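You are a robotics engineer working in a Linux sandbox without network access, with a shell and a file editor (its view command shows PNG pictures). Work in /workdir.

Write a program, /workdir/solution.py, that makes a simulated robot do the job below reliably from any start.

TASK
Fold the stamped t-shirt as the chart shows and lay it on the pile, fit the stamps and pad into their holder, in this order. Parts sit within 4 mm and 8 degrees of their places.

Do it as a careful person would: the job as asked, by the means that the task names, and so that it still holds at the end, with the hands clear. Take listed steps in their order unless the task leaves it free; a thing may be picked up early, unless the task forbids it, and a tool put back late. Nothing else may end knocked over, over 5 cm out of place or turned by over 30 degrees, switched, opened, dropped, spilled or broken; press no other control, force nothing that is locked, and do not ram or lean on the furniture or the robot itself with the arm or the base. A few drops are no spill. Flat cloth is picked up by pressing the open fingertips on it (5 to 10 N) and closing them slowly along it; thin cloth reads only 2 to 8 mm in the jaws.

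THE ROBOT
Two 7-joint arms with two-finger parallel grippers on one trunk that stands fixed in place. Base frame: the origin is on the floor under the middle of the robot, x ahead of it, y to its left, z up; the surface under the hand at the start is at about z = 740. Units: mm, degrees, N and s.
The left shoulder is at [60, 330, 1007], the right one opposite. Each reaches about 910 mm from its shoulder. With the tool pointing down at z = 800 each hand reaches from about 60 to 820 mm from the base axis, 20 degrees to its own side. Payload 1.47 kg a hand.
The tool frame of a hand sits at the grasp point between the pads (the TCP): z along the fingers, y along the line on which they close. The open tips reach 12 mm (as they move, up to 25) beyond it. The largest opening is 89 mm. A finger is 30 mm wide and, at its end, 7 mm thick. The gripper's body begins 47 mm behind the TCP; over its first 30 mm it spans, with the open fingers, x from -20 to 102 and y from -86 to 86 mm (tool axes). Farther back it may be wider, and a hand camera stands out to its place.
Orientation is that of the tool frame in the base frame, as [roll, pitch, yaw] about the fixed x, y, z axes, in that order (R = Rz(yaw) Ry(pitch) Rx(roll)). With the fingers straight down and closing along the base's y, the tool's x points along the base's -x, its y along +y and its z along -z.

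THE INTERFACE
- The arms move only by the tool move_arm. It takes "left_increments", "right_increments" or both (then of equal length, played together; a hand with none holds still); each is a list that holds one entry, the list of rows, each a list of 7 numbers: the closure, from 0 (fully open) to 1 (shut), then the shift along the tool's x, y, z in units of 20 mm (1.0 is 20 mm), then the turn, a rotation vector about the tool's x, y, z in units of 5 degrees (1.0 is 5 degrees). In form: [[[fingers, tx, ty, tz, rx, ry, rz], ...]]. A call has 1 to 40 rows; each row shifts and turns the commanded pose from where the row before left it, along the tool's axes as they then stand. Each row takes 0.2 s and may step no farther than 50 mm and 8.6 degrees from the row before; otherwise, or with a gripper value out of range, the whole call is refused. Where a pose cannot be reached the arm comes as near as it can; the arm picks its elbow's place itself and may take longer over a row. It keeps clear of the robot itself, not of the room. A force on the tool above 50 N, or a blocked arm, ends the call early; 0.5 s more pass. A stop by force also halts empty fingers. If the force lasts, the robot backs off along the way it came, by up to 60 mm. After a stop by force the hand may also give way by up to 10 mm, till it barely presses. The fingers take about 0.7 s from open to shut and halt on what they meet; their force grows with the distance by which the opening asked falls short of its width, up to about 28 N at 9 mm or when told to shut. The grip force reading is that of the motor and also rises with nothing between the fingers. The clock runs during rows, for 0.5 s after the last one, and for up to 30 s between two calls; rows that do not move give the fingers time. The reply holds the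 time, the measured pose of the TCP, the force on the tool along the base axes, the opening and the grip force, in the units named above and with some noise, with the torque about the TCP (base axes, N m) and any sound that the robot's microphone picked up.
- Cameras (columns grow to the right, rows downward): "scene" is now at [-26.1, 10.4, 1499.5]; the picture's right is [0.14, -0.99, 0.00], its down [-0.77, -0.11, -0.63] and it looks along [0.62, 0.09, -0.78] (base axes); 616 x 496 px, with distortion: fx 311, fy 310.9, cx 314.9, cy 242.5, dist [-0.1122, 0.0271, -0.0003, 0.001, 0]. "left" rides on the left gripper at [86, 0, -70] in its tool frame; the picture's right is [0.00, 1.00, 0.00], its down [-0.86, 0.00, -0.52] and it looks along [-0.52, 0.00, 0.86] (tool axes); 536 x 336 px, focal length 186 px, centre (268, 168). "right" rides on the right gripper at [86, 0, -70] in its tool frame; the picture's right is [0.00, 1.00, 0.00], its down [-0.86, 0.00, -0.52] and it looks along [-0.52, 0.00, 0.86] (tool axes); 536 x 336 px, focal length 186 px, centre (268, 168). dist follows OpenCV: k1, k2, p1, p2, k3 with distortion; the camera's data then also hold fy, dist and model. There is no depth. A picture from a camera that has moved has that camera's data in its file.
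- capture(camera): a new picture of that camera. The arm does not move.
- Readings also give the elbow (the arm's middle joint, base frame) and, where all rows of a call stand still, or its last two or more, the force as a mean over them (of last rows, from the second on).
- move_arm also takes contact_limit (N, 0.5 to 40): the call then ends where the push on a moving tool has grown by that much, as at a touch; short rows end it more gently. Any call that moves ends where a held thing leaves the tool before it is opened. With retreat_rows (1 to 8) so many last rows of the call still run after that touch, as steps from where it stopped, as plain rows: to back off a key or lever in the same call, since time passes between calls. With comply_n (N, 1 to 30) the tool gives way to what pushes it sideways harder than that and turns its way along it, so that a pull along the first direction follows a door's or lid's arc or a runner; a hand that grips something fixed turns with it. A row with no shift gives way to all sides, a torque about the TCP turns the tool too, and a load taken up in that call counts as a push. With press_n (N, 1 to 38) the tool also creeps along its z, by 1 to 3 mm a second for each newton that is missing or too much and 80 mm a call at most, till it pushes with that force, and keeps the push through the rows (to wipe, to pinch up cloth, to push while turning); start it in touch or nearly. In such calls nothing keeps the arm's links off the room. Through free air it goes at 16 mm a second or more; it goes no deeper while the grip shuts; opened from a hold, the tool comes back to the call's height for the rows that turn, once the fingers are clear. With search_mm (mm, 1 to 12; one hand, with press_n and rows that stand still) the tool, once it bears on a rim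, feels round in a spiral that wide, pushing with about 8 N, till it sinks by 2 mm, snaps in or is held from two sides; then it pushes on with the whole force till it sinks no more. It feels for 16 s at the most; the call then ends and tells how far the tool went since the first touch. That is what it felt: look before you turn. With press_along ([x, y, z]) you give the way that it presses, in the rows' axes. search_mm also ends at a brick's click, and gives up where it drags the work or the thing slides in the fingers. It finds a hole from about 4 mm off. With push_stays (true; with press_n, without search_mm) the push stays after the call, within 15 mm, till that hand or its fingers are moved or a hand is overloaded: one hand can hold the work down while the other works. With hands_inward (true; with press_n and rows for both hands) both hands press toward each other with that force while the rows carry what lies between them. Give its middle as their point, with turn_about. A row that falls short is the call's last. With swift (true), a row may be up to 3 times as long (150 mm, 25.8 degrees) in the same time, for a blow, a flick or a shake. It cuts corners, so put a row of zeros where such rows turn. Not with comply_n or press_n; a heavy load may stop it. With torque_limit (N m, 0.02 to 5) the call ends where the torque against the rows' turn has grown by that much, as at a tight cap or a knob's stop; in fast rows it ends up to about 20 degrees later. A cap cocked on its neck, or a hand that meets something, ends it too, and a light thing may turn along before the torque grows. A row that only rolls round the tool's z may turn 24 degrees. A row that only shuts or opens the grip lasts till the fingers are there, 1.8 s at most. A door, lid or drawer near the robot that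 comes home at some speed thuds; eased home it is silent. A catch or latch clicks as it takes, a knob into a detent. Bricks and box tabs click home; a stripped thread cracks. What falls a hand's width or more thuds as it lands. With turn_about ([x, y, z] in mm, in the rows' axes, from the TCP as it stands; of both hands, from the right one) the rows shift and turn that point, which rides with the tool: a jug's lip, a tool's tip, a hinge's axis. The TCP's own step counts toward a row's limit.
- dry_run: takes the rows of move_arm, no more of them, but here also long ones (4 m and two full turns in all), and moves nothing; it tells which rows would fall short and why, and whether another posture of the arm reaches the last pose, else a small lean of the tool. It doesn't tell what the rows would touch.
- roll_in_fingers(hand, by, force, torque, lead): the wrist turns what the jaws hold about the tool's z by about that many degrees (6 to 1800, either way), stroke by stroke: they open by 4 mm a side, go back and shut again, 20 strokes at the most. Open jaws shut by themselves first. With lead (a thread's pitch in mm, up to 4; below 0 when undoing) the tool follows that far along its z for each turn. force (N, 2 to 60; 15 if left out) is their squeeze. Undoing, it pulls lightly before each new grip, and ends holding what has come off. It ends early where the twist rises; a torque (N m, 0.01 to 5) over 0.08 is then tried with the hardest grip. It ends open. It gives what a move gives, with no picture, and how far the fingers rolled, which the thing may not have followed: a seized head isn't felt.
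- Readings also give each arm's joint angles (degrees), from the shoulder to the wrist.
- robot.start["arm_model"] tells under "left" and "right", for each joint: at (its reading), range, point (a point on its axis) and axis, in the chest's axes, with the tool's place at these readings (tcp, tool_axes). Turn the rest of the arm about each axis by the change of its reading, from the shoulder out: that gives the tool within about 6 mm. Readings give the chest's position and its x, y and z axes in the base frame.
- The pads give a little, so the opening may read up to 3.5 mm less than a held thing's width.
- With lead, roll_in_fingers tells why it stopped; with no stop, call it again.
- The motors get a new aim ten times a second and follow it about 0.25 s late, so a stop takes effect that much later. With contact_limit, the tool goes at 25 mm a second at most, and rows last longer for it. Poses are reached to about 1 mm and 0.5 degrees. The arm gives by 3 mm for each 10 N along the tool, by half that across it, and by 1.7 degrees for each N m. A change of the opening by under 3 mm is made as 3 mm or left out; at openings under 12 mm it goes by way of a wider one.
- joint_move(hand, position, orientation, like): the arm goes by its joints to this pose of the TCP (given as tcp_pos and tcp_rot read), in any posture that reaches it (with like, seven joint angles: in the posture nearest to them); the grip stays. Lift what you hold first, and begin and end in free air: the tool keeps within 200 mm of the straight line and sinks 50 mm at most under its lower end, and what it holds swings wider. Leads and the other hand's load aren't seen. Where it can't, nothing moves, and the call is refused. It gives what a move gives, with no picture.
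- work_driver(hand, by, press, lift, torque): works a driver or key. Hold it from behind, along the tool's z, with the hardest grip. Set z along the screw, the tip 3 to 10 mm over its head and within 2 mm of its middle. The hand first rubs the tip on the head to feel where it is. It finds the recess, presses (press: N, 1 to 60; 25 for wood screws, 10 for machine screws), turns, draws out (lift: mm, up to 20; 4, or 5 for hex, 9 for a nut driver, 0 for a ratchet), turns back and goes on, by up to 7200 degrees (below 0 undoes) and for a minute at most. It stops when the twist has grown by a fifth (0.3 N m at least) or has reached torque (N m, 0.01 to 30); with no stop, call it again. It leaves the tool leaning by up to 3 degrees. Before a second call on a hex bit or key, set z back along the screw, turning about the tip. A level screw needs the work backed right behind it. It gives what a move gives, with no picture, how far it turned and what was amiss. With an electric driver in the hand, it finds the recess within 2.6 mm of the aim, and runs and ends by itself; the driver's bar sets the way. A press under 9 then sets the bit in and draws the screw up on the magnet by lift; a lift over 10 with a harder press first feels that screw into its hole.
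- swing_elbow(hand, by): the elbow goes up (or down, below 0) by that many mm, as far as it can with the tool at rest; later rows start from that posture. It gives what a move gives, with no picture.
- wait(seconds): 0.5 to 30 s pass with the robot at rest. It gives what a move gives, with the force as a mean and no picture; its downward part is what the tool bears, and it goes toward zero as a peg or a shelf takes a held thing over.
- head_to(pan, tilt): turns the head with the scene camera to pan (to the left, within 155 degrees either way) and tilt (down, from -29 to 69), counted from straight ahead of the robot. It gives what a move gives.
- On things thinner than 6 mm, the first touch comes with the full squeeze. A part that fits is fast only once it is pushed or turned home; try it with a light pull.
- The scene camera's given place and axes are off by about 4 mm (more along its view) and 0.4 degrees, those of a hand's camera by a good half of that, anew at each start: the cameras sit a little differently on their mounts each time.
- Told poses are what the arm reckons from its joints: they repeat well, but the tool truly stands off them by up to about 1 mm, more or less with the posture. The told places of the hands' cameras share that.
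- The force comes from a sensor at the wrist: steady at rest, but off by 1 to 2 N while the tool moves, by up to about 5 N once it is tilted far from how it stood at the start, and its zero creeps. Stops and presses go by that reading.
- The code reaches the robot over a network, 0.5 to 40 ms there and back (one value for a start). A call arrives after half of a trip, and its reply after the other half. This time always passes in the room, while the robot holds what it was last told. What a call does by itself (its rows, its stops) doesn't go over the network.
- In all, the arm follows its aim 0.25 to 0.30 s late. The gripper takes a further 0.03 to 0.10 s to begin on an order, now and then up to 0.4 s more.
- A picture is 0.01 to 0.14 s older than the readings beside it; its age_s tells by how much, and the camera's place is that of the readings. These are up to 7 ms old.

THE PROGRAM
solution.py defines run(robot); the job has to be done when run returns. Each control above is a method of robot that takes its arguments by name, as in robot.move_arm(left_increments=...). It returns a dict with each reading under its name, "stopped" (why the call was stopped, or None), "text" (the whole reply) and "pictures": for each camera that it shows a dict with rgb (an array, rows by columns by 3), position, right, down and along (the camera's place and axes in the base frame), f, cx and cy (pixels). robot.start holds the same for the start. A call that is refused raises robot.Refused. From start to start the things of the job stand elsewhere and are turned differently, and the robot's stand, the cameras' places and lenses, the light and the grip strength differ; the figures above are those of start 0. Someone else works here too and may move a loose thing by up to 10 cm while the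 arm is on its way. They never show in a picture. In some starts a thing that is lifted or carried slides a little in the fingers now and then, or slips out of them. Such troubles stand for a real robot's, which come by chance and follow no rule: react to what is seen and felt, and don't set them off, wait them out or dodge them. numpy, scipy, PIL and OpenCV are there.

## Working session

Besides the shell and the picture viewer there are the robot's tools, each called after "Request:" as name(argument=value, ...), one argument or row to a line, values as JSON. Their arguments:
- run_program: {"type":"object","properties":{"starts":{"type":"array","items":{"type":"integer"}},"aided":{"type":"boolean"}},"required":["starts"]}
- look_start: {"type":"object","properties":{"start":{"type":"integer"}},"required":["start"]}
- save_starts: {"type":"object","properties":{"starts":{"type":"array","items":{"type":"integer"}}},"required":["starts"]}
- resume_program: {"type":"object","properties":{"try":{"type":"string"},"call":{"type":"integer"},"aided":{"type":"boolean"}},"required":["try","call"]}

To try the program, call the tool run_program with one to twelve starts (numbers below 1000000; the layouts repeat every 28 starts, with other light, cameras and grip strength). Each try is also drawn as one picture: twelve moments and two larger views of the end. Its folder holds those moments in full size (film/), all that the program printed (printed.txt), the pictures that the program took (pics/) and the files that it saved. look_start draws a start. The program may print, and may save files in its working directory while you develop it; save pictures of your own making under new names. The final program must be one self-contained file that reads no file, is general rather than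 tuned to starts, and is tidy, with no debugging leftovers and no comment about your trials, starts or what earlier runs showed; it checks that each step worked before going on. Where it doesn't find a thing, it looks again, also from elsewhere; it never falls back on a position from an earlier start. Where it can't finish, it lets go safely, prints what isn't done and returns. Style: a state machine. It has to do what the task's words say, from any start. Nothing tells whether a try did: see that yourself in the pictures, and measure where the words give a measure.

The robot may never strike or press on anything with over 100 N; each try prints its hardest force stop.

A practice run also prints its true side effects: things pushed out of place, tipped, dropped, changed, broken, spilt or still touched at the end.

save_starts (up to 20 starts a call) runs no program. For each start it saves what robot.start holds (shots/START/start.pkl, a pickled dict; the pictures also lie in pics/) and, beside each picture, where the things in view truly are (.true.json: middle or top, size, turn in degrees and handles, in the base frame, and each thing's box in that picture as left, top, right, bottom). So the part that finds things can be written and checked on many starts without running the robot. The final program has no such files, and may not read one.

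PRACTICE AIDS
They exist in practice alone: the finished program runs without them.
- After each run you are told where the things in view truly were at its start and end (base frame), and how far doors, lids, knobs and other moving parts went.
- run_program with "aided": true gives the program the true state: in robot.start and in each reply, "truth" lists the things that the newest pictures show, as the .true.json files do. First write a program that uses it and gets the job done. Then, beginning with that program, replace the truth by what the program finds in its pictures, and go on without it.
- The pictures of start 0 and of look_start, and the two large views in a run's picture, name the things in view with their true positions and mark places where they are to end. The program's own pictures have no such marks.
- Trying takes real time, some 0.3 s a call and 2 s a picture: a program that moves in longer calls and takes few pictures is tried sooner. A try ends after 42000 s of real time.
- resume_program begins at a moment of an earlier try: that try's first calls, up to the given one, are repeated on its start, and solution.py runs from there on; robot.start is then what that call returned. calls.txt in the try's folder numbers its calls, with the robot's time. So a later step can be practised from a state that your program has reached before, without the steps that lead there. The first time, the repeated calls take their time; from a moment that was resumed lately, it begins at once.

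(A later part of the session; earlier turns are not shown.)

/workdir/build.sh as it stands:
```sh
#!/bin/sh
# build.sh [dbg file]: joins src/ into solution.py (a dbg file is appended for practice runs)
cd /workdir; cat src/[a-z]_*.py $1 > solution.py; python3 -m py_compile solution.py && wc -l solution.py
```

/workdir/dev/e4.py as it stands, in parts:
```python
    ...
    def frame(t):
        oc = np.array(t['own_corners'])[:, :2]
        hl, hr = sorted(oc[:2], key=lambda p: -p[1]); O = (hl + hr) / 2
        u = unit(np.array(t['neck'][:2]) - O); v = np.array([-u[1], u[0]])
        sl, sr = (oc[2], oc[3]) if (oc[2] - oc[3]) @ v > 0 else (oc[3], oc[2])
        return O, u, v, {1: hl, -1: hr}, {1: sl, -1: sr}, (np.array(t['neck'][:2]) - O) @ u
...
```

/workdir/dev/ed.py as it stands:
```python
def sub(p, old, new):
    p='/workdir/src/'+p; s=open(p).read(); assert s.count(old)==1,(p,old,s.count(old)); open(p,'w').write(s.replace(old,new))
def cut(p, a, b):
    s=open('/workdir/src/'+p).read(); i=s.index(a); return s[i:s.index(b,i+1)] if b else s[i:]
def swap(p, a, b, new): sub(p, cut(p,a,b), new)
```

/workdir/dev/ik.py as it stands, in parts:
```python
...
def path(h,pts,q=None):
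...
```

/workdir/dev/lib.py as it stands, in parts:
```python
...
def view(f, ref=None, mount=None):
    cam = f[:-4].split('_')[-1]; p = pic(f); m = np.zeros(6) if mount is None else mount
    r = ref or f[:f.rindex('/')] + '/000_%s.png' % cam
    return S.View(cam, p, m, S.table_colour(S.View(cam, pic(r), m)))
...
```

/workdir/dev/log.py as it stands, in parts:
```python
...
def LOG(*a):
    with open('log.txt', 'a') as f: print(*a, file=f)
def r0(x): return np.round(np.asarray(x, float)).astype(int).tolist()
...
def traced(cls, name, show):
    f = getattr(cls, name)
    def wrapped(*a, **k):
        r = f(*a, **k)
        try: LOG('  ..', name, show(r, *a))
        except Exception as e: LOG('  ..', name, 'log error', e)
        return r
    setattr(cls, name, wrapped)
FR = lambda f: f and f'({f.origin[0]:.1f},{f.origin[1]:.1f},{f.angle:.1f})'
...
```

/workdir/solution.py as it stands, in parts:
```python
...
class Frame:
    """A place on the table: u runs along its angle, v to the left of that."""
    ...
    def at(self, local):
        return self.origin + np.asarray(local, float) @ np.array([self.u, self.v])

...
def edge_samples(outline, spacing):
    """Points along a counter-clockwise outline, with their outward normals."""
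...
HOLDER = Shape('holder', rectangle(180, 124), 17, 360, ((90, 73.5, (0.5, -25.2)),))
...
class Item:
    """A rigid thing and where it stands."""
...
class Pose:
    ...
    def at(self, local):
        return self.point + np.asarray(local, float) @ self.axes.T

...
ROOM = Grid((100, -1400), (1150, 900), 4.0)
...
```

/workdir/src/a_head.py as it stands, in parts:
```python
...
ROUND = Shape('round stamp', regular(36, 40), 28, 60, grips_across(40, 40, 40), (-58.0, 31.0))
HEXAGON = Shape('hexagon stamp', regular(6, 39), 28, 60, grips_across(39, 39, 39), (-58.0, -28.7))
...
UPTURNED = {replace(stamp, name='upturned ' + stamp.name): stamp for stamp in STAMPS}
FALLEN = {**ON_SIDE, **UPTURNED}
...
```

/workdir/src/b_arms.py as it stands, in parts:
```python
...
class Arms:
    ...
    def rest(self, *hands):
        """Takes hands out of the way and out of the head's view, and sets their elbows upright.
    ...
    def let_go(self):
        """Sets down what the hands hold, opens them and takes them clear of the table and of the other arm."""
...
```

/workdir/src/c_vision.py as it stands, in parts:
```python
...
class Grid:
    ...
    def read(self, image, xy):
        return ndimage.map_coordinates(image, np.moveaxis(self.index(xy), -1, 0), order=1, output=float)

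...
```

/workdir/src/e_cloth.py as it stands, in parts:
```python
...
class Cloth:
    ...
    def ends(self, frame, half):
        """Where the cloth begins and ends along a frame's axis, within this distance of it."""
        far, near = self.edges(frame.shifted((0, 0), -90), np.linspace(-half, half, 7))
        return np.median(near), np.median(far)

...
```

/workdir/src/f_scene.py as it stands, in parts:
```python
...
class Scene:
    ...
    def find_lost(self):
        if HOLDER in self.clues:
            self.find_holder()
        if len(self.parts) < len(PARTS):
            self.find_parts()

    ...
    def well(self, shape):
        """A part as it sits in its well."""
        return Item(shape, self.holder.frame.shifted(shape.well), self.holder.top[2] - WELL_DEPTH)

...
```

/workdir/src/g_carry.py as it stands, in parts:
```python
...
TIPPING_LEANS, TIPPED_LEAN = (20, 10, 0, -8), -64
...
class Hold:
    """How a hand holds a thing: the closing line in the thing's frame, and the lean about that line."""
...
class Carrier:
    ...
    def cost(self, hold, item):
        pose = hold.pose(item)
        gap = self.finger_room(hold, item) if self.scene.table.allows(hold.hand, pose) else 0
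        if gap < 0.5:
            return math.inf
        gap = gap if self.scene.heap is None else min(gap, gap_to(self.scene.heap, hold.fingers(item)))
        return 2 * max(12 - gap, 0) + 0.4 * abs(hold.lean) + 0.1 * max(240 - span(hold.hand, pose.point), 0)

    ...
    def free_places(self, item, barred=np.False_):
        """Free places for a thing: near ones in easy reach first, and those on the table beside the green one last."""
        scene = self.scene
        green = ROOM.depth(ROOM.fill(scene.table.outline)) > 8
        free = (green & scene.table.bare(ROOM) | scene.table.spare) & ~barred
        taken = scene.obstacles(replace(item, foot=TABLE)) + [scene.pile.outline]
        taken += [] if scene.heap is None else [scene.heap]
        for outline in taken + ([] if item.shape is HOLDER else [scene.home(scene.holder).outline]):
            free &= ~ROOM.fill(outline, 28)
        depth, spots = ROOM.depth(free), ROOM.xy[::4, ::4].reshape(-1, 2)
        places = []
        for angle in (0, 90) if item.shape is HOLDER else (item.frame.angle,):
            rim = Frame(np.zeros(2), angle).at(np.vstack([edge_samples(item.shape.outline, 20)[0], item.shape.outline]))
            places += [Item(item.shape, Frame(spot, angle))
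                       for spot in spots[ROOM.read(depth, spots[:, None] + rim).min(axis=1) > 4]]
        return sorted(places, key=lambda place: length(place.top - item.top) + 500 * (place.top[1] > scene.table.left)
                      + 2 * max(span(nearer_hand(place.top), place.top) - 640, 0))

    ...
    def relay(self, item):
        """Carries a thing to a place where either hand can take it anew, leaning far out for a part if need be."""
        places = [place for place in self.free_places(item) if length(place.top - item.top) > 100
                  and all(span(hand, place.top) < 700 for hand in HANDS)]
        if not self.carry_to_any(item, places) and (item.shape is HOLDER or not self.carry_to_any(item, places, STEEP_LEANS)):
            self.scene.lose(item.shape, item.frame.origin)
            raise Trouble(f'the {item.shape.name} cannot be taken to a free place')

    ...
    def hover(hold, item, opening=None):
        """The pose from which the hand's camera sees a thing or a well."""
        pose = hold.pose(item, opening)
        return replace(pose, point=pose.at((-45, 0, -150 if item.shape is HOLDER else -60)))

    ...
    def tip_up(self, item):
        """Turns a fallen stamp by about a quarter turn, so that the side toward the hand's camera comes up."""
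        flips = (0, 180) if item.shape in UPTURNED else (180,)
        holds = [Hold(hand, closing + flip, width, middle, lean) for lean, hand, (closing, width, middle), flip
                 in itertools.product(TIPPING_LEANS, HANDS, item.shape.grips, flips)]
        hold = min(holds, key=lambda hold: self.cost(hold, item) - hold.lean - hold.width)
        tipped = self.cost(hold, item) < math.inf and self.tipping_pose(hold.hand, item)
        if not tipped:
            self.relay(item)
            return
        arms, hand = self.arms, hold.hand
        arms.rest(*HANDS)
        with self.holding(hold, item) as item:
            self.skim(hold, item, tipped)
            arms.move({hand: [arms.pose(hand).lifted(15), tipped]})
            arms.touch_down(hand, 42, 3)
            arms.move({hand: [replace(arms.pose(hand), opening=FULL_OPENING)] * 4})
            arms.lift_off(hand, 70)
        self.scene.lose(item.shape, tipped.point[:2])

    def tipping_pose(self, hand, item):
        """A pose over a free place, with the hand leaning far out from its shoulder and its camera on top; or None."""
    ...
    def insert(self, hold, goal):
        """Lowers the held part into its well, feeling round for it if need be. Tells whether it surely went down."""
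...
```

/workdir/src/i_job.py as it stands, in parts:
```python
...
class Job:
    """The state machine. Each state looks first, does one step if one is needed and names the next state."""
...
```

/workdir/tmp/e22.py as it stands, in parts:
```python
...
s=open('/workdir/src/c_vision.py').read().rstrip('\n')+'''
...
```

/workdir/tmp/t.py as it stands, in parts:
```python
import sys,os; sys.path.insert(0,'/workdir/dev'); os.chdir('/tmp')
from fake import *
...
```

Request:
run_program(
  starts=[608,610,602],
)

```text
start 608: the program ran to its end; ended at 477 s after 244 calls; force stops 0; side effects: none; picture: runs/044_start608/film.png
truly, at the start (base frame, mm): stamped t-shirt middle [512.0, -183.0, 766.0], its own corners (two of the hem, then the upper outer ends) [[531.0, -187.0, 741.0], [489.0, -135.0, 741.0], [462.0, -103.0, 745.0], [588.0, -245.0, 741.0]], the middle of its top edge [495.0, -69.0, 741.0], 24% lying open; stamp holder middle [549.0, 150.0, 748.0], turned 174.0 degrees; round fabric stamp middle [354.0, 64.0, 754.0], turned 166.0 degrees; square fabric stamp middle [332.0, 286.0, 754.0], turned -122.0 degrees; hexagon fabric stamp middle [426.0, 35.0, 754.0], turned -4.0 degrees; oblong fabric stamp middle [402.0, 228.0, 754.0], turned 87.0 degrees; fabric ink pad middle [489.0, 338.0, 751.0], turned -164.0 degrees; folded t-shirt middle [380.0, -403.0, 771.0], turned -64.0 degrees
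truly, at the end (base frame, mm): stamped t-shirt middle [512.0, -183.0, 766.0], its own corners (two of the hem, then the upper outer ends) [[531.0, -187.0, 741.0], [489.0, -135.0, 741.0], [462.0, -103.0, 745.0], [588.0, -245.0, 741.0]], the middle of its top edge [495.0, -69.0, 741.0], 24% lying open; stamp holder middle [550.0, 151.0, 748.0], turned 174.0 degrees; round fabric stamp middle [606.0, 114.0, 762.0], turned 84.0 degrees; square fabric stamp middle [548.0, 119.0, 762.0], turned 175.0 degrees; hexagon fabric stamp middle [612.0, 174.0, 762.0], turned -5.0 degrees; oblong fabric stamp middle [553.0, 177.0, 762.0], turned 175.0 degrees; fabric ink pad middle [495.0, 156.0, 759.0], turned 175.0 degrees; folded t-shirt middle [380.0, -403.0, 771.0], turned -64.0 degrees; folded t-shirt middle [387.0, -398.0, 750.0], turned -66.0 degrees; bar tray middle [538.0, 900.0, 745.0], turned -90.0 degrees; side bar middle [573.0, 825.0, 752.0], turned 0.0 degrees
Done.

start 610: the program ran to its end; ended at 528 s after 269 calls; force stops 0; side effects: none; picture: runs/044_start610/film.png
truly, at the start (base frame, mm): stamped t-shirt middle [561.0, -195.0, 766.0], its own corners (two of the hem, then the upper outer ends) [[578.0, -204.0, 741.0], [549.0, -143.0, 741.0], [531.0, -105.0, 745.0], [620.0, -275.0, 741.0]], the middle of its top edge [571.0, -81.0, 741.0], 24% lying open; stamp holder middle [717.0, 33.0, 748.0], turned 161.0 degrees; round fabric stamp middle [480.0, 302.0, 754.0], turned -178.0 degrees; square fabric stamp middle [342.0, 295.0, 754.0], turned -96.0 degrees; hexagon fabric stamp middle [398.0, -70.0, 754.0], turned 174.0 degrees; oblong fabric stamp middle [387.0, 169.0, 754.0], turned -22.0 degrees; fabric ink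 pad middle [552.0, 169.0, 751.0], turned 174.0 degrees
truly, at the end (base frame, mm): stamped t-shirt middle [561.0, -195.0, 766.0], its own corners (two of the hem, then the upper outer ends) [[578.0, -204.0, 741.0], [549.0, -143.0, 741.0], [531.0, -105.0, 745.0], [620.0, -275.0, 741.0]], the middle of its top edge [571.0, -81.0, 741.0], 24% lying open; stamp holder middle [722.0, 29.0, 748.0], turned 162.0 degrees; round fabric stamp middle [768.0, -17.0, 762.0], turned 123.0 degrees; square fabric stamp middle [712.0, -1.0, 762.0], turned -108.0 degrees; hexagon fabric stamp middle [786.0, 38.0, 762.0], turned 42.0 degrees; oblong fabric stamp middle [731.0, 55.0, 762.0], turned -18.0 degrees; fabric ink pad middle [669.0, 46.0, 759.0], turned 162.0 degrees; folded t-shirt middle [502.0, -542.0, 771.0], turned -80.0 degrees; folded t-shirt middle [513.0, -531.0, 750.0], turned -83.0 degrees
Trying to clear the work zone: stopped in row 1 (left hand): the force on the tool changed by as much as was asked; the commanded pose now lies on the row's line, as far along as the tool got
Trying to clear the work zone: stopped in row 1 (left hand): the force on the tool changed by as much as was asked; the commanded pose now lies on the row's line, as far along as the tool got
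Done.

start 602: the program ran to its end; ended at 659 s after 351 calls; force stops 0; side effects: none; picture: runs/044_start602/film.png
truly, at the start (base frame, mm): stamped t-shirt middle [572.0, -430.0, 766.0], its own corners (two of the hem, then the upper outer ends) [[591.0, -432.0, 741.0], [545.0, -384.0, 741.0], [515.0, -354.0, 745.0], [653.0, -486.0, 741.0]], the middle of its top edge [545.0, -318.0, 741.0], 24% lying open; stamp holder middle [695.0, 38.0, 748.0], turned 121.0 degrees; round fabric stamp middle [357.0, -45.0, 754.0], turned -166.0 degrees; square fabric stamp middle [508.0, 55.0, 754.0], turned 11.0 degrees; hexagon fabric stamp middle [408.0, -161.0, 754.0], turned 24.0 degrees; oblong fabric stamp middle [404.0, 149.0, 754.0], turned -119.0 degrees; fabric ink pad middle [492.0, 147.0, 751.0], turned -152.0 degrees; folded t-shirt middle [482.0, -619.0, 771.0], turned -82.0 degrees; folded t-shirt middle [494.0, -609.0, 750.0], turned -85.0 degrees
truly, at the end (base frame, mm): stamped t-shirt middle [572.0, -430.0, 766.0], its own corners (two of the hem, then the upper outer ends) [[591.0, -432.0, 741.0], [545.0, -384.0, 741.0], [515.0, -354.0, 745.0], [653.0, -486.0, 741.0]], the middle of its top edge [545.0, -318.0, 741.0], 24% lying open; stamp holder middle [693.0, 37.0, 748.0], turned 120.0 degrees; round fabric stamp middle [696.0, -28.0, 762.0], turned 151.0 degrees; square fabric stamp middle [667.0, 21.0, 762.0], turned 31.0 degrees; hexagon fabric stamp middle [664.0, 268.0, 760.0], turned 128.0 degrees; oblong fabric stamp middle [715.0, 50.0, 762.0], turned -59.0 degrees; fabric ink pad middle [665.0, 86.0, 759.0], turned 120.0 degrees; folded t-shirt middle [482.0, -619.0, 771.0], turned -82.0 degrees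; side bar middle [673.0, 625.0, 752.0], turned 0.0 degrees; folded t-shirt middle [494.0, -609.0, 750.0], turned -85.0 degrees; bar tray middle [638.0, 700.0, 745.0], turned -90.0 degrees
Trying to clear the work zone: the oblong stamp is not squarely in the fingers
Trying to fit the stamps and the pad: the fallen hexagon stamp is not where it was
Trying to fit the stamps and the pad: the fallen hexagon stamp is not where it was
Trying to fit the stamps and the pad: the fallen hexagon stamp is not where it was
Trying to fit the stamps and the pad: the fallen hexagon stamp is not where it was
Trying to fit the stamps and the pad: the fallen hexagon stamp is not where it was
Trying to fit the stamps and the pad: the fallen hexagon stamp is not where it was
Trying to fit the stamps and the pad: the fallen hexagon stamp is not where it was
Trying to fit the stamps and the pad: the fallen hexagon stamp is not where it was
Trying to fit the stamps and the pad: the fallen hexagon stamp is not where it was
Trying to fit the stamps and the pad: the fallen hexagon stamp is not where it was
Trying to fit the stamps and the pad: the fallen hexagon stamp is not where it was
```

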